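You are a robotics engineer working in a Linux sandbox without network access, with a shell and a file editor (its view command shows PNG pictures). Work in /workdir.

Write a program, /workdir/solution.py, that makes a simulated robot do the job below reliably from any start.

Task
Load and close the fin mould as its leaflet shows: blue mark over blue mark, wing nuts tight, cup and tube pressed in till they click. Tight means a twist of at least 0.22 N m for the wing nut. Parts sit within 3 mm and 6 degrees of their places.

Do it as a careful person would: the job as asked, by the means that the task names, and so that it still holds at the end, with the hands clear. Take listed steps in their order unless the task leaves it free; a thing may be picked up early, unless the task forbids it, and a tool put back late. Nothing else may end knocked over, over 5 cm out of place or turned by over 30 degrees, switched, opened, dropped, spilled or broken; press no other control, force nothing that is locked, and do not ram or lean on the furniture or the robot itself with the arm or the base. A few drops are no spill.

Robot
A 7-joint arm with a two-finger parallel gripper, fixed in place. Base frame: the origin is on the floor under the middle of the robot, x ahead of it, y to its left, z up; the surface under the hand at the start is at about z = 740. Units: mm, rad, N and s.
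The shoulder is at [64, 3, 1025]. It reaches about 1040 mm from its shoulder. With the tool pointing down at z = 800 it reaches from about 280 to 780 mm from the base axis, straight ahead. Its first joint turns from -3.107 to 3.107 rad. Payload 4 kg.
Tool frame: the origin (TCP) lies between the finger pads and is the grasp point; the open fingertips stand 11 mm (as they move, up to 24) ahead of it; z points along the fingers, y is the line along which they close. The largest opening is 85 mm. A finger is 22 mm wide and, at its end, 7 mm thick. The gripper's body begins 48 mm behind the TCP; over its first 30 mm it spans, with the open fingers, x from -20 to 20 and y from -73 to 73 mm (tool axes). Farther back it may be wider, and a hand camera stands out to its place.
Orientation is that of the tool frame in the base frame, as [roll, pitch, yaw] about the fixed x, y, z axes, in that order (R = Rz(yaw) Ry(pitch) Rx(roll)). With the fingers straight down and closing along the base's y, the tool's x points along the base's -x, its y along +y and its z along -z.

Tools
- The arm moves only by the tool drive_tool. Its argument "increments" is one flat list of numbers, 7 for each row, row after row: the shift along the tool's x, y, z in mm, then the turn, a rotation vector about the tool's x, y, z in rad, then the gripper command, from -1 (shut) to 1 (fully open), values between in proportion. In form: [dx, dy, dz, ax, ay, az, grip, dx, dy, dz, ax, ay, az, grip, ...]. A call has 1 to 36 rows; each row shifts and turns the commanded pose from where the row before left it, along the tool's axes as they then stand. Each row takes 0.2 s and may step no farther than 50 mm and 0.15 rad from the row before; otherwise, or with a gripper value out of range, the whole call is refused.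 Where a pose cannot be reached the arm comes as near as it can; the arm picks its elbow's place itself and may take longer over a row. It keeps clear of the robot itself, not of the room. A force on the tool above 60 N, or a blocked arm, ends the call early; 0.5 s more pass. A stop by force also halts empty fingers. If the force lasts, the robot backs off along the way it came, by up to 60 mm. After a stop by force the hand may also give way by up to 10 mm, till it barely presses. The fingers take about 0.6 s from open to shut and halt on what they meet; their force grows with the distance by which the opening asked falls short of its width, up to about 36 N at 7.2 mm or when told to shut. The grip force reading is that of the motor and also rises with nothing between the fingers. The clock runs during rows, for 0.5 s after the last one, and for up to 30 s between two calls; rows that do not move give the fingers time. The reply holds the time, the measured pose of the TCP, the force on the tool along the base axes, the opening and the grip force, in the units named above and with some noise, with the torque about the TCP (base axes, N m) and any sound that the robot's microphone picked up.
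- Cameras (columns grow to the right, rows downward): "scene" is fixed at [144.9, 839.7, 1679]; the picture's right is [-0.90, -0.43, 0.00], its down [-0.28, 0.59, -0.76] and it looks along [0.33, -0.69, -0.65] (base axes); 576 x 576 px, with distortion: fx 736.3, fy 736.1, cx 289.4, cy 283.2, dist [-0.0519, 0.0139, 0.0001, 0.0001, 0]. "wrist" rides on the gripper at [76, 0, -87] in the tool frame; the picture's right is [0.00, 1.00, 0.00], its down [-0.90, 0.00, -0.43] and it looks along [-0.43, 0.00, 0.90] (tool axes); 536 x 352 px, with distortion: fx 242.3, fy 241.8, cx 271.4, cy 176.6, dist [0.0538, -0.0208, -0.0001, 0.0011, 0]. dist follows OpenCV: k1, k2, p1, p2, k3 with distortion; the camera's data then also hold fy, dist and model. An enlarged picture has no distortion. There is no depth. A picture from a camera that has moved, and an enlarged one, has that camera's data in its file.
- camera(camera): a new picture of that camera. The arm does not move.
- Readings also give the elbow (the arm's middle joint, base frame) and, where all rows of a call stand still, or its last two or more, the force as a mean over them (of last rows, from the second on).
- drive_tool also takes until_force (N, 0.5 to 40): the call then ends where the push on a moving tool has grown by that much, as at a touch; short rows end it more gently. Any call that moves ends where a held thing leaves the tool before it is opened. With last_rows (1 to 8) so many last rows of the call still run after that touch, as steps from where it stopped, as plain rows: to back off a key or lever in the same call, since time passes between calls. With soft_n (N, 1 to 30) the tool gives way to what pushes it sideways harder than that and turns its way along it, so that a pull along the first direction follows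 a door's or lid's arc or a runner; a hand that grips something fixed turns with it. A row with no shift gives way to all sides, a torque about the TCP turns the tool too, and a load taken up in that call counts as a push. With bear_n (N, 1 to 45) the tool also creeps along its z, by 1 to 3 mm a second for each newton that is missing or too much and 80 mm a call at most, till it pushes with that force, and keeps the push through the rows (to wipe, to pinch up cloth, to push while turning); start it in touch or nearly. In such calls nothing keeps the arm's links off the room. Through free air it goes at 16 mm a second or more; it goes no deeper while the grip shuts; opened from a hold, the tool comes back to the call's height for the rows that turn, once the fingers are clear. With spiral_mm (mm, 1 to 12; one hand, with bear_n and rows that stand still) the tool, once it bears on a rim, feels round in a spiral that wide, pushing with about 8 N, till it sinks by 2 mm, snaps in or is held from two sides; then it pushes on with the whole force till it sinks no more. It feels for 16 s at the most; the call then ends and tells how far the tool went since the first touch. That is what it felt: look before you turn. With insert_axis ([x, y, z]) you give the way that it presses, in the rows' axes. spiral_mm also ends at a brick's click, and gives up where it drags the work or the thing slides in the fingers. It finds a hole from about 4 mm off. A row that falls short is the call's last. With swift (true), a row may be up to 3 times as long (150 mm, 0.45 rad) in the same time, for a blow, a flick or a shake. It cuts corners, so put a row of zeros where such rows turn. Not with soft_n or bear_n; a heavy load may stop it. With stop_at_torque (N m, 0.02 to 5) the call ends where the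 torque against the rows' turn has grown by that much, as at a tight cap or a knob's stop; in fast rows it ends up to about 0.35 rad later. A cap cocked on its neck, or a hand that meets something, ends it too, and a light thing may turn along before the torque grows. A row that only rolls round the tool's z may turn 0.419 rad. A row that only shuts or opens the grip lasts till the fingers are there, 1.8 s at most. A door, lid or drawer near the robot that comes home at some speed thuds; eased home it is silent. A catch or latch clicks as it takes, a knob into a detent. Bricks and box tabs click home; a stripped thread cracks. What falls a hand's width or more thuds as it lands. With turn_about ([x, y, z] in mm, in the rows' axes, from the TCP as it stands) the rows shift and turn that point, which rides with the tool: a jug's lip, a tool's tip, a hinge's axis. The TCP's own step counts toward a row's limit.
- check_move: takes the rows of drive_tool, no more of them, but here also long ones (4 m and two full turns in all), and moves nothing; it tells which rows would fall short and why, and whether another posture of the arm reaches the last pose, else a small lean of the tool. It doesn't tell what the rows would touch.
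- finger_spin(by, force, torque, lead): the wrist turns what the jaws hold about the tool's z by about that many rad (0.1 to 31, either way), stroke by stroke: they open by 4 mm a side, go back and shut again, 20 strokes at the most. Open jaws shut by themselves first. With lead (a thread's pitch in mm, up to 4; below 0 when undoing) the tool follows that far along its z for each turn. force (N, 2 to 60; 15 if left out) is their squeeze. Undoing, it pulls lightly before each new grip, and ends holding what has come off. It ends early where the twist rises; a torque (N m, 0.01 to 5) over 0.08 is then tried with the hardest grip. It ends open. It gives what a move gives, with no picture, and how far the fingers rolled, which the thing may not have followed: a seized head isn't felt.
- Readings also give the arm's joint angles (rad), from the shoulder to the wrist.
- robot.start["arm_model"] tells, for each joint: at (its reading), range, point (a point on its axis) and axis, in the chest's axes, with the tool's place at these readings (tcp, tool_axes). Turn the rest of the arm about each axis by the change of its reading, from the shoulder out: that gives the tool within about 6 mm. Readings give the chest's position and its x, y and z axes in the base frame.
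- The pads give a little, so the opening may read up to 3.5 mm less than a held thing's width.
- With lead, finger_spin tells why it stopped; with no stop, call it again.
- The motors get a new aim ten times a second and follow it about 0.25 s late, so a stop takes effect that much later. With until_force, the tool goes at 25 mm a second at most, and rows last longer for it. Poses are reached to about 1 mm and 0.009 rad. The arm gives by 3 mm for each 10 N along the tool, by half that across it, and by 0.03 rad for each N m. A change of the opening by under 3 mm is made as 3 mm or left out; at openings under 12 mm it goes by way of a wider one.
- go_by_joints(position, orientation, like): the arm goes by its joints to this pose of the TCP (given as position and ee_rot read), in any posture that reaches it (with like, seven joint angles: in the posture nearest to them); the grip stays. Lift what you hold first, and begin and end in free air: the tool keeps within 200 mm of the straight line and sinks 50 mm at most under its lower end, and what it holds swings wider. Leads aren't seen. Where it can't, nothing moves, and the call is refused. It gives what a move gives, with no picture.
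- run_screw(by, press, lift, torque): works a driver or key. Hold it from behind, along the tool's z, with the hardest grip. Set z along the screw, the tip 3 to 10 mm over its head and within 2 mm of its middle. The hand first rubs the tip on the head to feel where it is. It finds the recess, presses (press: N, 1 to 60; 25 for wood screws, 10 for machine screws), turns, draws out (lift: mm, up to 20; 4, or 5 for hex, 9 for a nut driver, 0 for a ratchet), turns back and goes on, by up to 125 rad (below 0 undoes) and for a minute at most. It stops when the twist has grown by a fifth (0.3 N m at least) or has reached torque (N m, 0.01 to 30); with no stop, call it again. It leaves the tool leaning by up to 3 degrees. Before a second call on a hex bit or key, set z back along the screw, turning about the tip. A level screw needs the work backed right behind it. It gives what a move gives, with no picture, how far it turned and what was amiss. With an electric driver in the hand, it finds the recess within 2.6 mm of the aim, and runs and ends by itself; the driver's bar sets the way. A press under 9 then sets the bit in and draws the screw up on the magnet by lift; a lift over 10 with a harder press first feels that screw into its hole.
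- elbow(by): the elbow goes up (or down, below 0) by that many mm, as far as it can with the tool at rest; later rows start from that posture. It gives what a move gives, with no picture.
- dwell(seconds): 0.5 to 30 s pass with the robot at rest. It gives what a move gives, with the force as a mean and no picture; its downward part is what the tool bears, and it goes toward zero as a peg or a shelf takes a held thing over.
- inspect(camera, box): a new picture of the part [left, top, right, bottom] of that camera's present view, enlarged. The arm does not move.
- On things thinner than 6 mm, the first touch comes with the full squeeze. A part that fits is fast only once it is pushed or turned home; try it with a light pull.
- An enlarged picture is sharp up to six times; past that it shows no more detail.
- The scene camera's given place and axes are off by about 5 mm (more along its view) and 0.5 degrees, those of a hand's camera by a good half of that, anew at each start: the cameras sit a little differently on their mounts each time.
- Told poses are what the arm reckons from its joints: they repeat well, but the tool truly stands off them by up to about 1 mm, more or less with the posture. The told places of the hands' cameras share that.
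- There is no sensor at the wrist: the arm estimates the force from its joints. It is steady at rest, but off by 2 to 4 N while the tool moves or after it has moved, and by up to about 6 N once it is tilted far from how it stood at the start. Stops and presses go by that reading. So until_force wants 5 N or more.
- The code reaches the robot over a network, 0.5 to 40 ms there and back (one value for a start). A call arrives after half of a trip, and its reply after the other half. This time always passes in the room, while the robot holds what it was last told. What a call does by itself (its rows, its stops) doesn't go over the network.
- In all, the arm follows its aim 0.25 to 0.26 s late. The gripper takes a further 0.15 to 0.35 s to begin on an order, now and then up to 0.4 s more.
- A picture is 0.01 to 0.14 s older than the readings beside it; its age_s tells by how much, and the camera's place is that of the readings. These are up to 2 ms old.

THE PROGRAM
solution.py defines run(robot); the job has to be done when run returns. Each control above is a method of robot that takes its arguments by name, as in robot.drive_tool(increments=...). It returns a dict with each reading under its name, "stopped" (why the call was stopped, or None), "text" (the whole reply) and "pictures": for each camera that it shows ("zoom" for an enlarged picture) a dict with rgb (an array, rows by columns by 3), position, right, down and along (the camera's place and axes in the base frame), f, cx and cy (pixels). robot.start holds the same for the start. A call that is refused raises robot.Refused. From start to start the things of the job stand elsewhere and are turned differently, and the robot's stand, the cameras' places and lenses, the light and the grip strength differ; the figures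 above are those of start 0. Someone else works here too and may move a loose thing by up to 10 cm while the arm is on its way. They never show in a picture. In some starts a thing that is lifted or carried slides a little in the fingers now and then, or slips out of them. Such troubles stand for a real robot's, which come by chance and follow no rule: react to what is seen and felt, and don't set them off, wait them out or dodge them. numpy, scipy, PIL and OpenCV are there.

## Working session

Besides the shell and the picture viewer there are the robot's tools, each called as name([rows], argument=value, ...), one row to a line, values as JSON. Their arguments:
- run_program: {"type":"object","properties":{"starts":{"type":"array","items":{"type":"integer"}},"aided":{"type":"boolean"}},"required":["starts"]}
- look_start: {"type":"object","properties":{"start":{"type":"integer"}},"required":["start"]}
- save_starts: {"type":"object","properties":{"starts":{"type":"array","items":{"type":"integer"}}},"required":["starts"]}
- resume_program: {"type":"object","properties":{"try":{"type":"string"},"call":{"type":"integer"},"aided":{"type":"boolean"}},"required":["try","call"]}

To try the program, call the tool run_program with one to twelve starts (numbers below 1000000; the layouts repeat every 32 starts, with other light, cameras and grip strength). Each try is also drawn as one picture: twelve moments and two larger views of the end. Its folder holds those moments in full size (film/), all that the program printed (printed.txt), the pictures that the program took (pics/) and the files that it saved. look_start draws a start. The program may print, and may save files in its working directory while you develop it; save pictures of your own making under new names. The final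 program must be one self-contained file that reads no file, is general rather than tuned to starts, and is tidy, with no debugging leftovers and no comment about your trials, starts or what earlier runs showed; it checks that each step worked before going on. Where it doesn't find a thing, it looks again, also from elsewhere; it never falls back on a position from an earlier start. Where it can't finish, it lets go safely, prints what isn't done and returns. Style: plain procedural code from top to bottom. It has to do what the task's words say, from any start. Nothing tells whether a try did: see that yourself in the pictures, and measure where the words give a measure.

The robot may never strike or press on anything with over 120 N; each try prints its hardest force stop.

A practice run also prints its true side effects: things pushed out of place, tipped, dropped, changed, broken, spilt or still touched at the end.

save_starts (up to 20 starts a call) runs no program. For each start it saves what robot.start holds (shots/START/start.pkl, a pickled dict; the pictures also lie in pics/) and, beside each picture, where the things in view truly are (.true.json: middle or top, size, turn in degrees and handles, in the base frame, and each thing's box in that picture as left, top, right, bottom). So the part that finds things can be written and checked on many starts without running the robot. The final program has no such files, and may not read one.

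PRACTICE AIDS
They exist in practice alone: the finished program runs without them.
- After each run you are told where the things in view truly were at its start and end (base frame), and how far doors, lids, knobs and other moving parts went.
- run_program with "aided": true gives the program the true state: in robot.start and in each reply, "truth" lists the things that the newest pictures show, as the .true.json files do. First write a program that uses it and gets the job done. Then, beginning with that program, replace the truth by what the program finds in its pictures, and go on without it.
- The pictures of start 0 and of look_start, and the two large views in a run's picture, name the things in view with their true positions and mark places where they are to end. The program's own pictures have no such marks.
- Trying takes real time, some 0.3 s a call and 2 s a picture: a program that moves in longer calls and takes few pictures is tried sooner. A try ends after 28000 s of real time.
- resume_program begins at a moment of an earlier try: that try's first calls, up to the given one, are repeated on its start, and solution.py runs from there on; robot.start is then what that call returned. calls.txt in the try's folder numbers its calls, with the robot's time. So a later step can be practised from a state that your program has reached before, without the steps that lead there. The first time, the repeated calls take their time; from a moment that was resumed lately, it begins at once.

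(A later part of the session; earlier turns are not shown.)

```bash
cd /workdir && cat build.sh && wc -l src/*.py && cat src/a_head.py && cat src/e_arm.py
```

```text
#!/bin/bash
# ./build.sh            -> solution.py from src/*.py
# ./build.sh dev/x.py   -> the same with dev files appended
cd /workdir && cat src/*.py "$@" > solution.py && python3 -m py_compile solution.py && wc -l solution.py
  120 src/a_head.py
  105 src/b_shapes.py
  179 src/c_fit.py
  232 src/d_world.py
  344 src/e_arm.py
  190 src/f_look.py
  408 src/g_job.py
 1578 total
"""Load and close the fin mould: dowels, bushes, core, top, wing nuts, cup, tube.

Lengths are in mm, angles in rad. A pose is a 4 x 4 matrix in the base frame.
A part's own frame has its origin under its foot and z upward as it sits in the mould.
"""
from functools import lru_cache
from itertools import product

import cv2
import numpy as np
from scipy.spatial import ConvexHull
from scipy.spatial.transform import Rotation

BENCH = 740.0
UP = np.array([0.0, 0.0, 1.0])


class Bag:
    """A plain record."""

    def __init__(self, **fields):
        vars(self).update(fields)


class Trouble(Exception):
    """A step did not work; it may be tried again."""


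arm = Bag()      # the robot, its last reading, the grip command and what it holds
lens = Bag()     # the correction of the hand camera's mount and focal length
world = Bag()    # the mould, the parts that sit in it and the loose things


# ---------------------------------------------------------------- geometry

def pose(place=(0, 0, 0), turn=(0, 0, 0)):
    T = np.eye(4)
    T[:3, :3] = cv2.Rodrigues(np.array(turn, float))[0]
    T[:3, 3] = place
    return T


def spin(angle):
    return pose(turn=(0, 0, angle))


def lean(angle):
    return pose(turn=(0, angle, 0))


def about(point, T):
    """The motion T, made about the given point."""
    return pose(point) @ T @ pose(-np.asarray(point, float))


def apply(T, points):
    """Points moved by one pose, or by each of a stack of poses."""
    points = np.asarray(points, float)
    moved = points @ np.swapaxes(T[..., :3, :3], -1, -2)
    return moved + (T[..., None, :3, 3] if points.ndim > 1 else T[..., :3, 3])


def inv(T):
    return np.linalg.inv(T)


def turn_of(T):
    return Rotation.from_matrix(T[:3, :3]).as_rotvec()


def bearing(v):
    return np.arctan2(v[..., 1], v[..., 0])


def wrap(angle):
    return (angle + np.pi) % (2 * np.pi) - np.pi


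def norm(v):
    return np.linalg.norm(v, axis=-1)


def unit(v):
    return v / np.maximum(norm(v), 1e-9)[..., None]


def round_about(count):
    return np.arange(count) * 2 * np.pi / count


def circle(radius, z, x=0.0, y=0.0):
    a = round_about(32)
    return np.stack([x + radius * np.cos(a), y + radius * np.sin(a), np.full(32, float(z))], 1)


def lathe(*profile, x=0.0, y=0.0):
    return np.vstack([circle(radius, z, x, y) for radius, z in profile])


def block(xs, ys, zs):
    return np.array(list(product(xs, ys, zs)), float)


def level(outline, z):
    return np.array([(x, y, z) for x, y in outline], float)


def rectangle(xs, ys, z):
    return level([(xs[i], ys[j]) for i, j in ((0, 0), (1, 0), (1, 1), (0, 1))], z)


def along(corners, spacing):
    """Evenly spaced points on a closed polygon, and its direction at each."""
    sides = np.roll(corners, -1, 0) - corners
    ends = np.cumsum(norm(sides))
    count = max(20, int(ends[-1] / spacing))
    s = (np.arange(count) + 0.5) * ends[-1] / count
    i = np.searchsorted(ends, s)
    way = unit(sides[i])
    return corners[i] + sides[i] - way * (ends[i] - s)[:, None], way


# ---------------------------------------------------------------- moving the arm

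DOWN = pose(turn=(np.pi, 0, 0))
STILL = [0.0] * 6


def note(reply):
    arm.reply, arm.width = reply, reply['grip_width']
    arm.tool = pose(reply['position'])
    arm.tool[:3, :3] = Rotation.from_euler('xyz', reply['ee_rot']).as_matrix()
    heard = ''.join(line for line in reply['text'].splitlines() if line.startswith('heard'))
    arm.clicked |= 'snap' in heard or 'click' in heard


def drive(rows, **guards):
    """Run the rows; tell whether one of the guards stopped them."""
    for first in range(0, len(rows), 36):
        increments = [float(value) for row in rows[first:first + 36] for value in (*row, arm.grip)]
        note(arm.robot.drive_tool(increments=increments, **guards))
        stop = arm.reply['stopped']
        if arm.held and ('left the tool' in (stop or '') or arm.width < arm.held.width - 4):
            kind, arm.held = arm.held.kind, None
            raise Trouble(f'the {kind} slipped out of the fingers')
        if stop and not guards:
            raise Trouble(stop)
        if stop:
            return True
    return False


def set_opening(width):
    arm.grip = float(np.clip(width / 42.5 - 1, -1, 1))


def jaws(width):
    set_opening(width)
    drive([STILL])


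def raised(T, by):
    return pose(UP * by) @ T


def rows_through(poses, step, turn_step=0.14):
    rows = []
    for A, B in zip(poses, poses[1:]):
        change = inv(A) @ B
        shift, turn = change[:3, 3], turn_of(change)
        count = int(max(norm(shift) / step, norm(turn) / turn_step)) + 1
        rows += [[*apply(pose(turn=-turn * i / count), shift / count), *turn / count] for i in range(count)]
    return rows


def glide(goal, step=12, **guards):
    return drive(rows_through([arm.tool, goal], step) + [STILL] * (not guards), **guards)


def off_by(goal):
    """How far the tool is from the goal, in mm at the fingers."""
    change = inv(arm.tool) @ goal
    return norm(change[:3, 3]) + 60 * norm(turn_of(change))


def settle(goal, tolerance=0.6):
    for _ in range(4):
        if off_by(goal) < tolerance:
            break
        glide(goal)


def lower(distance, force, step=3):
    """Go straight down till something pushes back; tell whether it did."""
    return glide(raised(arm.tool, -distance), step, until_force=force)


def posture(poses):
    """With the elbow up: the wrist's distance from the shoulder, its bend and its roll."""
    forward = poses[..., :3, 2]
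    line = poses[..., :3, 3] - arm.hand * forward - arm.shoulder
    stretch, way = norm(line), unit(line)
    cosine = np.clip((arm.fore ** 2 + stretch ** 2 - arm.upper ** 2) / (2 * arm.fore * stretch), -1, 1)[..., None]
    forearm = cosine * way - np.sqrt(1 - cosine ** 2) * np.cross(way, unit(np.cross(UP, way)))
    hinge = np.cross(forearm, forward)
    roll = np.arctan2((hinge * poses[..., :3, 0]).sum(-1), -(hinge * poses[..., :3, 1]).sum(-1))
    return stretch, np.arctan2(norm(hinge), (forearm * forward).sum(-1)), roll


def swing(a, b):
    """The least turn that takes direction a to direction b."""
    axis = np.cross(a, b)
    return unit(axis) * np.arctan2(norm(axis), a @ b)


def sweep(A, B, step):
    """Poses from A to B: the wrist goes straight and rolls the way that keeps it off its stops."""
    tilt = swing(A[:3, 2], B[:3, 2])
    twist = bearing((inv(pose(turn=tilt) @ A) @ B)[:3, 0])
    start, end = (apply(T, (0, 0, -arm.hand)) for T in (A, B))
    options = []
    for twist in (twist, twist - np.copysign(2 * np.pi, twist)):
        count = int(max(norm(end - start) / step, abs(twist) / 0.13, norm(tilt) / 0.08)) + 2
        poses = []
        for share in np.linspace(0, 1, count):
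            T = pose(turn=tilt * share) @ A @ spin(twist * share)
            T[:3, 3] = start + (end - start) * share + arm.hand * T[:3, 2]
            poses.append(T)
        _, bend, roll = posture(np.array(poses))
        roll = np.unwrap(roll)
        roll += 2 * np.pi * np.round((arm.reply['joint angles'][6] - roll[0]) / (2 * np.pi))
        options.append((abs(roll[-1]), bend.min(), np.array(poses)))
    return min(options, key=lambda option: option[0])[1:]


def hand_points(width):
    points = []
    for i, box in enumerate(hand_boxes(width)):
        spacing = 6 if i < 8 and i % 4 < 2 else 12 if i < 9 else 24
        grid = block(*(np.linspace(*ends, int(np.ceil(np.ptp(ends) / spacing)) + 1) for ends in box))
        points.append(grid[np.any([np.isin(grid[:, k], box[k]) for k in range(3)], 0)])
    return np.vstack(points)


def load_points():
    if not arm.held:
        return np.zeros((0, 3))
    form = SHAPES[arm.held.kind]
    foot = form.solids[0].min(0), form.solids[0].max(0)
    sole = block(*(np.arange(foot[0][k], foot[1][k], 12) for k in (0, 1)), [foot[0][2]])
    return apply(arm.held.T, np.vstack([form.corners, sole[:len(sole) * (form.radius > 50)]]))


def route(goal):
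    """Rows to the goal that pass just over everything on the way."""
    step = 22 if arm.held else 40
    bend, poses = sweep(arm.tool, goal, step)
    if bend < 0.3:
        middle = poses[len(poses) // 2]
        middle = about(middle[:3, 3], pose(turn=swing(middle[:3, 2], -UP))) @ middle
        poses = np.concatenate([sweep(arm.tool, middle, step)[1], sweep(middle, goal, step)[1][1:]])
    heights = np.maximum(widened(height_map(scenery()), 12) + 9, BENCH + 24)
    points = np.vstack([hand_points(arm.width), hand_points(42.5 * (arm.grip + 1)), load_points()])
    need = np.maximum(0, -headroom(heights, poses, points))
    index = np.arange(len(poses))
    lifts = (need - 0.7 * step * np.maximum(0, abs(index[:, None] - index) - 1)).max(1)
    poses = [raised(T, lift) for T, lift in zip(poses, lifts)]
    rise = rows_through([arm.tool, poses[0]], 12) + [STILL] if lifts[0] > 0.5 else []
    sink = [STILL] + rows_through([poses[-1], goal], 10) if lifts[-1] > 0.5 else []
    return rise + rows_through(poses, 1.2 * step) + sink + [STILL]


def unwind():
    """Go to a plain posture, elbow up, high over the middle of the bench."""
    home = np.array([520, 0, BENCH + 260])
    glide(raised(arm.tool, max(0, BENCH + 200 - arm.tool[2, 3])), 30)
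    glide(pose((min(0, 600 - arm.tool[0, 3]), 0, 0)) @ arm.tool, 30)
    note(arm.robot.go_by_joints(position=home.tolist(), orientation=[np.pi, 0, np.pi / 2],
                                like=[0, 0.4, 0, 1.5, 0, 1.2, 1.5]))


def travel(goal):
    if arm.reply['joint angles'][5] < 0 and not arm.held:
        unwind()
    drive(route(goal))
    if off_by(goal) > 8:
        unwind()
        drive(route(goal))
    if off_by(goal) > 8:
        raise Trouble('the arm fell short of a pose')


# ---------------------------------------------------------------- planning grips and views

def strain(poses, roll=None):
    """How awkward the poses are for the arm; endless where it cannot take them and rise from them."""
    stretch, bend, rolls = posture(poses)
    farthest, sharpest = np.maximum((stretch, bend), posture(raised(poses, 55))[:2])
    limit = arm.upper + arm.fore - 7
    tilt = np.arccos(np.clip(-poses[..., 2, 2], -1, 1))
    cost = (tilt / 0.8) ** 2 + np.maximum(0, farthest - limit + 25) / 40
    cost += np.maximum(0, 0.6 - bend) + 3 * np.maximum(0, sharpest - 1.75)
    if roll is None:
        cost += 0.4 * (rolls / 2.7) ** 6 + 0.04 * abs(rolls - arm.reply['joint angles'][6])
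    else:
        cost += 0.5 * abs(rolls - roll)
    able = (farthest < limit) & (stretch > 255) & (bend > 0.35) & (sharpest < 1.97) & (abs(rolls) < 2.7)
    return np.where(able & (tilt < 1.2), cost, np.inf)


def danger_maps(things):
    """Height maps with growing margins, each with the price of coming into it."""
    heights = height_map(things)
    return [(widened(heights, margin), price) for margin, price in ((2, np.inf), (5, 0.8), (10, 0.3))]


def pose_costs(poses, widths, maps, roll=None):
    """Strain, plus a price for coming near things with the hand at these openings."""
    cost = strain(poses, roll)
    points = np.vstack([hand_points(width) for width in widths])
    for some, (heights, price) in [(points[::15], maps[0])] + [(points, entry) for entry in maps]:
        left = np.isfinite(cost)
        if left.any():
            cost[left] += np.where(headroom(heights, poses[left], some) < 0.9, price, 0)
    return cost


def grip_choices(point, width, ways, pads, price=0.0, most=105):
    """Tool poses in a part's frame that put the point at each (across, depth) of the pads.

    The hand tilts about the pads by up to the most, in degrees.
    """
    choices = [(pose(point) @ way @ DOWN @ lean(tilt) @ pose((-across, 0, depth - tip(width))),
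                price + 0.08 * abs(across) + 1.2 / depth)
               for way, tilt, (across, depth) in product(ways, np.radians(np.arange(-most, most + 1, 7.5)), pads)]
    return Bag(width=width, poses=np.array([T for T, _ in choices]), prices=np.array([p for _, p in choices]))


def end_to_end(length, depth):
    """Grips on the two ends of a lying round part."""
    ways = [pose(turn=(side * np.pi / 2, 0, 0)) for side in (-1, 1)]
    return grip_choices((0, 0, length / 2), length, ways, [(across, depth) for across in (0, -9.5, 9.5)], 2.0, 0)


SHALLOW = [(0, 4), (-5, 4), (5, 4), (-8, 3), (8, 3)]
CORNER = [(-8.5, 2.3), (8.5, 2.3)]
DEEP = [(0, 12), (0, 7), (-5, 7), (5, 7)]
GRIPS = {
    'dowel': [grip_choices((0, 0, 29), 10, turns(1), DEEP + SHALLOW + CORNER), end_to_end(36, 3)],
    'bush': [grip_choices((0, 0, z), 14, turns(1), SHALLOW, price) for z, price in ((13.5, 0), (9, 0.3))]
    + [end_to_end(17, 5)],
    'core': [grip_choices((x, 0, 13.5), 56, turns(2), SHALLOW, price, 30) for x, price in ((28, 0), (12, 0.5))],
    'top': [grip_choices((2, 0, 36), 18, turns(2), DEEP, most=15)],
    'nut': [grip_choices((0, 0, 8.5), 15, turns(2), SHALLOW),
            grip_choices((0, 0, 15), 42, flips(np.pi / 2), DEEP + SHALLOW + CORNER, 1.0, 165)],
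    'cup': [grip_choices((0, 0, 26), 31.6, turns(1), DEEP + SHALLOW[:1]), end_to_end(40, 11)],
    'tube': [grip_choices((0, 0, z), 13, turns(1), DEEP + SHALLOW, price) for z, price in ((40, 0), (45, 0.2))]
    + [end_to_end(50, 4)],
}
ROUND = ('dowel', 'bush', 'cup', 'tube')
SELF_RIGHTING = {'bush': [lean(-0.35), lean(0.35)], 'nut': [pose(turn=(side * 0.6, 0, 0)) for side in (-1, 1)]}


def grip_tables(thing, starts, goals, straight):
    """For each sort of grip and opening, the costs of its grips at each start and at each goal."""
    for grips in GRIPS[thing.kind][:1 if straight else None]:
        able = np.isfinite(strain(starts[:, None] @ grips.poses)).any(0)
        able &= (grips.poses[:, 2, 2] < -0.9999) | (not straight)
        tools = goals[:, None] @ grips.poses[able]
        places = pose_costs(tools, (grips.width, grips.width + 8), thing.there, 2.0 if straight else None)
        places += grips.prices[able] + np.maximum(0, -0.6 * tools[..., 2, 0])
        useful = np.isfinite(places).any(0)
        poses = grips.poses[able][useful]
        for gap, price in ((14, 0), (7, 0.6), (3, 1.5)) if useful.any() else ():
            picks = pose_costs(starts[:, None] @ poses, (grips.width, grips.width + gap), thing.here) + price
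            yield Bag(poses=poses, width=grips.width, opening=grips.width + gap, picks=picks, places=places[:, useful])


def alike(kind, T, count):
    """The pose, and those that look the same since the part is round or has two like ends."""
    if kind not in ROUND:
        return T[None]
    if abs(T[2, 2]) > 0.98:
        poses = T @ np.array(turns(count))
    else:
        poses = T @ spin(bearing(T[2, :3])) @ np.array(turns(4))
    if kind in ('dowel', 'bush') and not upright(T):
        poses = np.concatenate([poses, poses @ about(SHAPES[kind].middle, DOWN)])
    return poses


def plan(thing, goals, straight=False, onward=0.0):
    """The cheapest way to take the thing and bring it to one of the goals, each with its onward cost.

    straight asks for the fingers along the part's axis, with the wrist wound back for screwing.
    """
    starts = alike(thing.kind, thing.T, 24)
    best = Bag(cost=np.inf)
    for table in grip_tables(thing, starts, goals, straight):
        places = table.places + np.reshape(onward, (-1, 1))
        total = table.picks.min(0) + places.min(0)
        k = total.argmin()
        if total[k] < best.cost:
            best = Bag(cost=total[k], grip=table.poses[k], width=table.width, opening=table.opening,
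                       start=starts[table.picks[:, k].argmin()], goal=goals[places[:, k].argmin()])
    return best


def handy_places(thing, ways):
    """The thing, turned in these ways, on a few spots of free bench at an easy reach."""
    form = SHAPES[thing.kind]
    room = cv2.distanceTransform((height_map(scenery(thing)) <= BENCH).astype(np.uint8), cv2.DIST_L2, 5)
    spots = block(np.arange(430, 660, 15), np.arange(-260, 400, 15), [BENCH])
    worth = np.minimum(height_at(room, spots), form.radius + 70) - 0.03 * norm(spots - thing.T[:3, 3])
    poses = []
    for _ in range(4):
        spot = spots[worth.argmax()]
        if not poses or height_at(room, spot) > form.radius + 15:
            rests = [rested(form, way, BENCH) for way in ways]
            poses += [pose((spot - apply(T, form.middle)) * (1, 1, 0)) @ T for T in rests]
        worth[norm(spots - spot) < 70] = -np.inf
    return np.array(poses)


def plan_via(thing, places, goals, straight=False):
    """The cheapest way to put the thing at one of the places, from where it is to go on to a goal."""
    starts = np.concatenate([alike(thing.kind, T, 2) for T in places])
    onward = np.full(len(places), 99.0)
    for table in grip_tables(thing, starts, goals, straight):
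        onward = np.minimum(onward, (table.picks + table.places.min(0)).reshape(len(places), -1).min(1))
    good = onward < onward.min() + 0.6
    stops = [alike(thing.kind, T, 1) for T in places[good]]
    if thing.kind in SELF_RIGHTING and upright(places[0]) and not upright(thing.T):
        stops = [[rested(SHAPES[thing.kind], T @ tilt, BENCH) for tilt in SELF_RIGHTING[thing.kind]]
                 for T in places[good]]
    return plan(thing, np.concatenate(stops), onward=np.repeat(onward[good] + 0.5, len(stops[0])))


def plan_move(thing, goals, straight, bias):
    """A way to a goal; where that, with the bias, costs much, maybe one to a handier place first."""
    form = SHAPES[thing.kind]
    thing.here = thing.there = danger_maps(scenery(thing))
    if thing.kind in ('top', 'nut'):
        thing.here = danger_maps(scenery(thing) + [(Bag(solids=form.solids[:1], planes=form.planes[:1]), thing.T)])
    ways = [plan(thing, goals, straight, bias)]
    standing = handy_places(thing, turns(24))
    if ways[0].cost > 3.2:
        ways.append(plan_via(thing, standing, goals, straight))
    if min(way.cost for way in ways) > 4.2 and not upright(thing.T):
        ways.append(plan_via(thing, handy_places(thing, turns(12, thing.T)), standing[::2]))
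    way = min(ways, key=lambda way: way.cost)
    way.direct = way is ways[0]
    return way


def vantage(point, sight):
    """An easy tool pose from which the camera has the point at these coordinates of its own."""
    seen = apply(lens.nominal, sight)
    poses = np.array([pose(point) @ spin(angle) @ DOWN @ lean(tilt) @ pose(-seen)
                      for angle, tilt in product(round_about(24), (0, -0.25, 0.25, -0.5, 0.5))])
    costs = pose_costs(raised(poses, -15), [arm.width], danger_maps(scenery()))
    if not np.isfinite(costs.min()):
        raise Trouble('no place to look from')
    return poses[costs.argmin()]
```

```bash
cd /workdir && cat src/g_job.py
```

```text
# ---------------------------------------------------------------- taking and putting down

def fit_load(form, T, view, lifted):
    """The pose of the part in the fingers, and its quality.

    One picture leaves the distance open, so the smallest slide that explains it is taken:
    a lifted part slides down more readily than across, and it swings about the pads.
    """
    closing = arm.tool[:3, 1]
    across = unit(np.cross(closing, UP))
    axes = np.array([across, closing, np.cross(closing, across)])
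    slides = block(np.arange(-5, 5.1, 1), np.arange(-1.5, 1.6, 0.5), np.arange(-6, 9.1, 0.75) if lifted else [0])
    prices = abs(slides) @ (0.04, 0.03, 0.015)
    pads = apply(arm.tool, (0, 0, tip(arm.width) - 6))
    fits = []
    for angle in np.arange(-12, 13) * 1.5 / max(form.radius, 35) if lifted else [0]:
        swung = about(pads, pose(turn=closing * angle)) @ T
        scores = agreement(form, swung, [view], slides @ axes, 0.5) - prices - 0.8 * abs(angle) - 0.05 * (angle != 0)
        fits.append((scores.max(), pose(slides[scores.argmax()] @ axes) @ swung))
    leeway = (0.3 + form.radius / 100, 0.5, 0.1, 0.004, 0.008 * lifted, 0.02)
    T = refine(form, max(fits, key=lambda fit: fit[0])[1], [view], leeway, (1.5, 1, 0.7, 0.5), axes=axes)
    return quality(form, T, [view]), T


def measure_load(lifted=True):
    form = SHAPES[arm.held.kind]
    T = arm.tool @ arm.held.T
    view = look(apply(T, form.middle), min(form.radius + 10, 100), with_load=False)
    score, T = fit_load(form, T, view, lifted)
    if score < 0.3:
        raise Trouble(f'the {arm.held.kind} is not seen in the fingers')
    arm.held.T = inv(arm.tool) @ T


def take(thing, way, views):
    form = SHAPES[thing.kind]
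    thing.T = way.start
    fingertips = apply(thing.T @ way.grip, (0, 0, tip(way.width)))
    hover = apply(thing.T, form.corners)[:, 2].max() + 18 - fingertips[2]
    set_opening(way.opening)
    travel(raised(thing.T @ way.grip, hover))
    recheck(thing, [*views, look(middle_of(thing), min(form.radius + 14, 110))], 1.5 if views else 6)
    grip = thing.T @ way.grip
    settle(raised(grip, hover), 1.0)
    for force in (7, 12):
        if not lower(arm.tool[2, 3] - grip[2, 3], force, 5):
            break
    if arm.tool[2, 3] > grip[2, 3] + 2.5:
        for side in (-1, 1):
            fingertip = apply(arm.tool, (0, side * (arm.width / 2 + 9), tip(arm.width)))
            world.obstacles.append((shape([block((-3, 3), (-3, 3), (-20, 0))]), pose(fingertip)))
        raise Trouble(f'something is in the way of the fingers at the {thing.kind}')
    settle(grip)
    jaws(0)
    if abs(arm.width - way.width) > 3:
        jaws(way.opening)
        world.mirages.append(middle_of(thing))
        raise Trouble(f'the fingers did not close on the {thing.kind}')
    world.loose.remove(thing)
    in_hand = inv(arm.tool) @ thing.T
    aside = apply(in_hand @ way.grip, (0, 0, tip(way.width)))[1]
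    arm.held = Bag(kind=thing.kind, width=arm.width, home=thing.T, T=pose((0, -aside, 0)) @ in_hand)
    measure_load(lifted=False)
    glide(raised(arm.tool, hover - 12))


def let_go():
    """Open the fingers a little and draw them off; give the pose in which the part was left."""
    T, arm.held = arm.tool @ arm.held.T, None
    jaws(arm.width + 8)
    glide(raised(arm.tool, 30))
    return T


def put_down(goal):
    """Set the held part down; one that is left nearly upright comes to stand by itself."""
    kind = arm.held.kind
    travel(raised(goal @ inv(arm.held.T), 14))
    measure_load()
    settle(raised(goal @ inv(arm.held.T), 10), 1.0)
    lower(12, 6)
    T = let_go()
    if T[2, 2] > 0.65:
        T = pose((*T[:2, 3], apply(goal, SHAPES[kind].corners)[:, 2].min())) @ spin(bearing(T[:3, 0]))
    world.loose.append(Bag(kind=kind, T=T))


def drag(thing):
    """Slide a thing toward free bench under the fingertips; they straddle it if it is round."""
    form = SHAPES[thing.kind]
    corners, head = apply(thing.T, form.corners), middle_of(thing)
    head[2] = height_at(height_map([(form, thing.T)]), head)
    crowd = cv2.blur(np.clip(height_map(scenery(thing)) - corners[:, 2].min() - 2, 0, 15), (21, 21))
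    shifts = circle(30, 0)
    costs = sum(height_at(crowd, corners + share * shifts[:, None]).mean(1) for share in (0.3, 0.6, 1))
    shift = pose(shifts[(costs + 0.01 * norm(head + shifts - (540, 0, BENCH))).argmin()])
    rolls = thing.kind in ROUND and thing.T[2, 2] < 0.5
    opening = 0.6 * GRIPS[thing.kind][0].width * rolls
    poses = np.array([pose(head) @ turn @ DOWN @ lean(tilt) @ pose((0, 0, -tip(opening) - 2))
                      for turn in (flips(bearing(thing.T[:3, 2])) if rolls else turns(24)) for tilt in (0, -0.4, 0.4)])
    costs = sum(pose_costs(some, [opening], thing.there) for some in (poses, shift @ poses))
    if np.isfinite(costs.min()):
        jaws(opening)
        travel(raised(poses[costs.argmin()], 12))
        settle(raised(poses[costs.argmin()], 4))
        lower(14, 6)
        glide(shift @ arm.tool, 3, bear_n=6)
        glide(raised(arm.tool, 30))


def fetch(step):
    """Take a part for this step, first moving it to a handier place if need be; give its goal."""
    for moves in range(4):
        things = [thing for thing in world.loose if thing.kind == step.kind]
        if not things:
            raise Trouble(f'no {step.kind} is to be seen')
        things.sort(key=lambda thing: norm(thing.T[:2, 3] - (world.mould @ step.seat)[:2, 3]))
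        thing = things[step.setbacks // 2 % len(things)]
        views = examine(thing)
        goals = world.mould @ step.seat @ np.array(turns(1 if step.kind in ('core', 'top') else 24))
        change_place = step.setbacks % 3 == 2 and not moves
        way = plan_move(thing, goals, step.kind == 'nut', 4 if change_place else -moves)
        if way.cost > 50:
            drag(thing)
            raise Trouble(f'the {step.kind} cannot be gripped where it is')
        take(thing, way, views)
        if way.direct:
            return inv(world.mould) @ way.goal
        put_down(way.goal)
    raise Trouble(f'the {step.kind} does not come to lie handily')


# ---------------------------------------------------------------- the steps of the job

LEAD = 1.25 / (2 * np.pi)    # of the studs' thread, for each rad
PUSH_FITS = ('cup', 'tube')


def step_at(kind, place, z, depth):
    """depth is the way from the part's first touch down to its seat."""
    return Bag(kind=kind, seat=pose((*place, z)), depth=depth, stuck=False, setbacks=0)


def leaflet_steps():
    return ([step_at('dowel', hole, FACE - 16, 16) for hole in DOWEL_HOLES]
            + [step_at('bush', pin, FLOOR, 14) for pin in PINS]
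            + [step_at('core', np.mean(PINS, 0), FLOOR, 17), step_at('top', (0, 0), FACE, 26)]
            + [step_at('nut', stud, LID, 8) for stud in STUDS]
            + [step_at('cup', CUP_HOLE, LID - 8, 8), step_at('tube', VENT, LID - 8, 8)])


def over_seat(step, height):
    """The tool pose that has the held part so high over its seat, with the least turn of the hand."""
    goal = world.mould @ step.seat
    if step.kind not in ('core', 'top'):
        part = arm.tool @ arm.held.T
        goal[:3, :3] = (pose(turn=swing(part[:3, 2], UP)) @ part)[:3, :3]
    return raised(goal, height) @ inv(arm.held.T)


def way_left(step):
    return (arm.tool @ arm.held.T)[2, 3] - BENCH - step.seat[2, 3]


def check_mould(point, radius):
    if not fit_mould([look(point, radius)]):
        raise Trouble('the mould is not where it was')


def aim(step, ahead, aside):
    """Bring the held part just over its seat, going by pictures of both, with this offset."""
    for _ in range(3):
        measure_load()
        if step.kind != 'top':
            check_mould(apply(world.mould, step.seat[:3, 3] * (1, 1, 0) + UP * FACE), 75)
        goal = over_seat(step, step.depth + 10)
        if step.kind == 'nut' and goal[2, 2] > -0.997:
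            raise Trouble('the nut has turned in the fingers')
        if off_by(goal) < 2.5:
            break
        travel(goal)
    closing = arm.tool[:3, 1]
    settle(pose(ahead * np.cross(closing, UP) + aside * closing) @ over_seat(step, step.depth + 3), 0.45)


def sink(step):
    """Lower the held part into its seat; tell whether it has entered."""
    for force in (6, 12, 22):
        firmly = step.kind in PUSH_FITS or way_left(step) < step.depth - 5
        if way_left(step) > 2.2 and (force < 15 or firmly and way_left(step) > 4.5):
            lower(way_left(step) + 0.7 + 0.15 * (force - 6), force)
    return way_left(step) < 4.5


def start_thread(step):
    """Set the held nut on its stud and turn it; tell by a light pull whether the thread has caught."""
    pull = arm.reply['contact_force'][2] / 2 - 6
    lower(8, 6, 2)
    stud = (world.mould @ step.seat)[:3, 3]
    angles = np.linspace(0, arm.reply['joint angles'][6] + 2.4, 40)
    poses = [about(stud, spin(-angle)) @ raised(arm.tool, -1.8 - LEAD * angle) for angle in angles]
    drive(rows_through([arm.tool, *poses], 3), stop_at_torque=0.6)
    for _ in range(7):
        drive([[0, 0, -1.2, 0, 0, 0], STILL])
        if arm.reply['contact_force'][2] < pull:
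            drive([[0, 0, 2, 0, 0, 0]])
            return True
    travel(about(stud, spin(angles[-1])) @ raised(arm.tool, 4))
    return False


def insert(step, goal):
    hover = raised(world.mould @ goal, step.depth + 10) @ inv(arm.held.T)
    if step.kind == 'top':
        aside = [pose(world.mould[:3, 1] * side + UP * 25) @ hover for side in (-125, 125)]
        travel(min(aside, key=lambda T: strain(T) + norm(T[:3, 3] - arm.tool[:3, 3]) / 500))
        check_mould(world.mould[:3, 3], 200)
        hover = over_seat(step, step.depth + 10)
    travel(hover)
    for offset in ((0, 0), (0, 0), (1.5, 0), (-1.5, 0), (0, 1.2), (0, -1.2), (3, 0), (-3, 0)):
        aim(step, *offset)
        step.stuck = arm.clicked = False
        if start_thread(step) if step.kind == 'nut' else sink(step):
            let_go()
            return
        glide(over_seat(step, step.depth + 10), 5)
    raise Trouble(f'the {step.kind} does not go in')


def find_in_seat(step):
    """The pose of the part that stands in or over this seat, or None."""
    form = SHAPES[step.kind]
    middle = apply(world.mould @ step.seat, form.middle)
    views = look_twice(middle, max(form.radius + 20, 65), 185 + form.radius / 2)
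    if not fit_mould(views, [(form, world.mould @ step.seat)]):
        raise Trouble('the mould is not where it was')
    seat = world.mould @ step.seat
    screens = around(seat, form)
    ways = turns(18, full=np.pi) if step.kind == 'nut' else turns(1)
    guesses = [raised(seat @ way, z) for way in ways for z in np.arange(0, step.depth + 1, 2)]
    windows = (3, 2, 1.2, 0.7, 0.5) if form.radius > 50 else (2, 1.2, 0.7, 0.5)
    fits = [refine(form, T, views, (1, 1, 2, 0.03, 0.03, 0.1), windows, screens)
            for T in slide_search(form, guesses, views, 1, 1, screens)[:3]]
    score, T = max(((quality(form, T, views, screens), T) for T in fits), key=lambda fit: fit[0])
    only_cavity = step.kind == 'core' and filling('core', T, views) < 0.3
    return None if only_cavity or score < LOOKS[step.kind].least - 0.08 else T


def proud(step, T):
    """By how much the part's highest side stands over its seat."""
    form = SHAPES[step.kind]
    return (apply(T, form.corners) - apply(world.mould @ step.seat, form.corners))[:, 2].max()


def press(step, T, force):
    """Push the part down: the cup in a grip from above, the others with the fingertips."""
    form = SHAPES[step.kind]
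    opening, width, depth = (46, 31.6, 14) if step.kind == 'cup' else (0, 0, 0)
    head = apply(T, form.middle * (0.6, 0, 2))
    poses = np.array([pose(head) @ turn @ DOWN @ pose((0, 0, depth - tip(width))) for turn in turns(24)])
    goal = poses[np.minimum(pose_costs(poses, [opening], danger_maps(scenery())), 100 + strain(poses)).argmin()]
    jaws(opening)
    travel(raised(goal, 25))
    settle(raised(goal, depth + 6))
    if depth:
        lower(depth + 6, 8)
        jaws(0)
    lower(arm.tool[2, 3] - goal[2, 3] + T[2, 3] - BENCH - step.seat[2, 3] + 4 + 0.3 * force, force, 2)
    if depth:
        glide(goal, 2, until_force=force)
        jaws(opening)
    glide(raised(goal, 25))


def twist_felt():
    """Turn on in small steps while the nut resists; give the twist that it bears in the end."""
    for count in range(14):
        drive([[0, 0, 0, 0, 0, 0.04], STILL, STILL])
        twist = arm.reply['ft_torque'][2]
        if twist > 0.6 or count > 5 and twist < 0.2:
            break
    return twist


def tighten(step, T):
    """Turn the nut down by half turns; tell whether it ended tight."""
    lowest = BENCH + step.seat[2, 3]
    foot = max(T[2, 3], lowest)
    centre = (world.mould @ step.seat)[:3, 3]

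    def grip_at(heading):
        return pose((*centre[:2], max(foot, lowest) + 5.5 + tip(15))) @ spin(heading) @ DOWN

    heading = min(bearing(T[:3, 0]) + np.array([0, np.pi]), key=lambda h: abs(posture(grip_at(h))[2] - 0.4))
    set_opening(56)
    travel(raised(grip_at(heading), 25))
    glide(grip_at(heading), 6)
    tight = False
    for _ in range(20):
        settle(grip_at(heading), 1.0)
        jaws(0)
        if not 12 < arm.width < 19:
            break
        while not tight and arm.reply['joint angles'][6] > -1.7:
            angle = min(arm.reply['joint angles'][6] + 1.9, 3.1)
            count = int(angle / (0.26 if foot > lowest + 1.2 else 0.13)) + 1
            before = arm.tool
            stopped = drive([[0, 0, LEAD * angle / count * (foot > lowest), 0, 0, angle / count]] * count,
                            stop_at_torque=0.4)
            foot -= LEAD * abs(turn_of(inv(before) @ arm.tool)[2])
            if not stopped:
                break
            tight = twist_felt() > 0.42
        heading = bearing(arm.tool[:3, 0]) + np.pi
        if tight:
            break
        jaws(56)
        drive([[0, 0, 0, 0, 0, -np.pi / 8]] * 8)
    jaws(56)
    glide(raised(arm.tool, 30))
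    note(arm.robot.elbow(by=300))
    return tight


def do_step(step):
    T = find_in_seat(step) if step.setbacks and not step.stuck else None
    if T is None:
        insert(step, fetch(step))
        T = find_in_seat(step)
    else:
        world.loose = [thing for thing in world.loose if norm(thing.T[:3, 3] - T[:3, 3]) > 8]
    fast = arm.clicked if step.kind in PUSH_FITS else step.kind != 'nut'
    for attempt in range(4):
        if T is None:
            raise Trouble(f'the {step.kind} is not in its seat')
        if fast and proud(step, T) < 2:
            step.seat = step.seat @ spin(bearing((inv(world.mould) @ T)[:3, 0]) * (step.kind == 'nut'))
            world.done.append(step)
            arm.clicked = False
            return
        if step.kind == 'nut':
            fast = tighten(step, T)
        else:
            press(step, T, 38 if step.kind in PUSH_FITS else 14)
            fast = fast or arm.clicked or attempt > 0
        T = find_in_seat(step)
    if T is not None and step.kind != 'nut':
        step.stuck = True
        world.loose.append(Bag(kind=step.kind, T=T))
    raise Trouble(f'the {step.kind} does not go home')


# ---------------------------------------------------------------- the whole job

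def begin(robot):
    arm.robot, arm.held, arm.clicked = robot, None, False
    note(robot.start)
    set_opening(arm.width)
    joints = np.array(robot.start['arm_model']['point'])
    arm.shoulder = np.array(robot.start['chest position']) + (*joints[0, :2], joints[1, 2])
    arm.upper, arm.fore = norm(joints[3] - joints[1]), norm(joints[5] - joints[3])
    arm.hand = norm(robot.start['arm_model']['tcp'] - joints[5])
    picture = robot.camera(camera='wrist')['pictures']['wrist']
    camera = np.eye(4)
    camera[:3] = np.stack([picture[key] for key in ('right', 'down', 'along', 'position')], 1)
    lens.nominal, lens.mount, lens.scale = inv(arm.tool) @ camera, np.eye(4), 1.0
    view = make_view(picture, arm.tool, arm.width)
    lens.f, lens.centre, lens.size = view.f, view.centre, view.size
    world.mould, world.mishap, world.scans, world.first_views = None, None, 0, []
    world.done, world.loose, world.leaflet, world.obstacles, world.mirages = [], [], [], [], []


def clear_hand():
    """Put back what is held and rise from the bench."""
    try:
        if arm.held:
            put_down(arm.held.home)
    except Trouble as trouble:
        print('While putting back:', trouble)
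        if arm.held:
            lower(arm.tool[2, 3] - BENCH, 6)
            let_go()
    glide(raised(arm.tool, max(0, BENCH + 130 - arm.tool[2, 3])), 15)


def run(robot):
    begin(robot)
    steps = leaflet_steps()
    lost = True
    while len(world.done) < len(steps) and steps[len(world.done)].setbacks < 10:
        step = steps[len(world.done)]
        try:
            if lost:
                clear_hand()
                unwind()
                survey()
                lost = False
            do_step(step)
            print(f'The {step.kind} is in place.')
        except (Trouble, robot.Refused) as trouble:
            print(f'At the {step.kind}:', trouble)
            lost, world.mishap = True, arm.tool[:3, 3]
            step.setbacks += 1
    clear_hand()
    left = [step.kind for step in steps[len(world.done):]]
    print('Not done: ' + ', '.join(left) if left else 'The mould is loaded and closed.')
```

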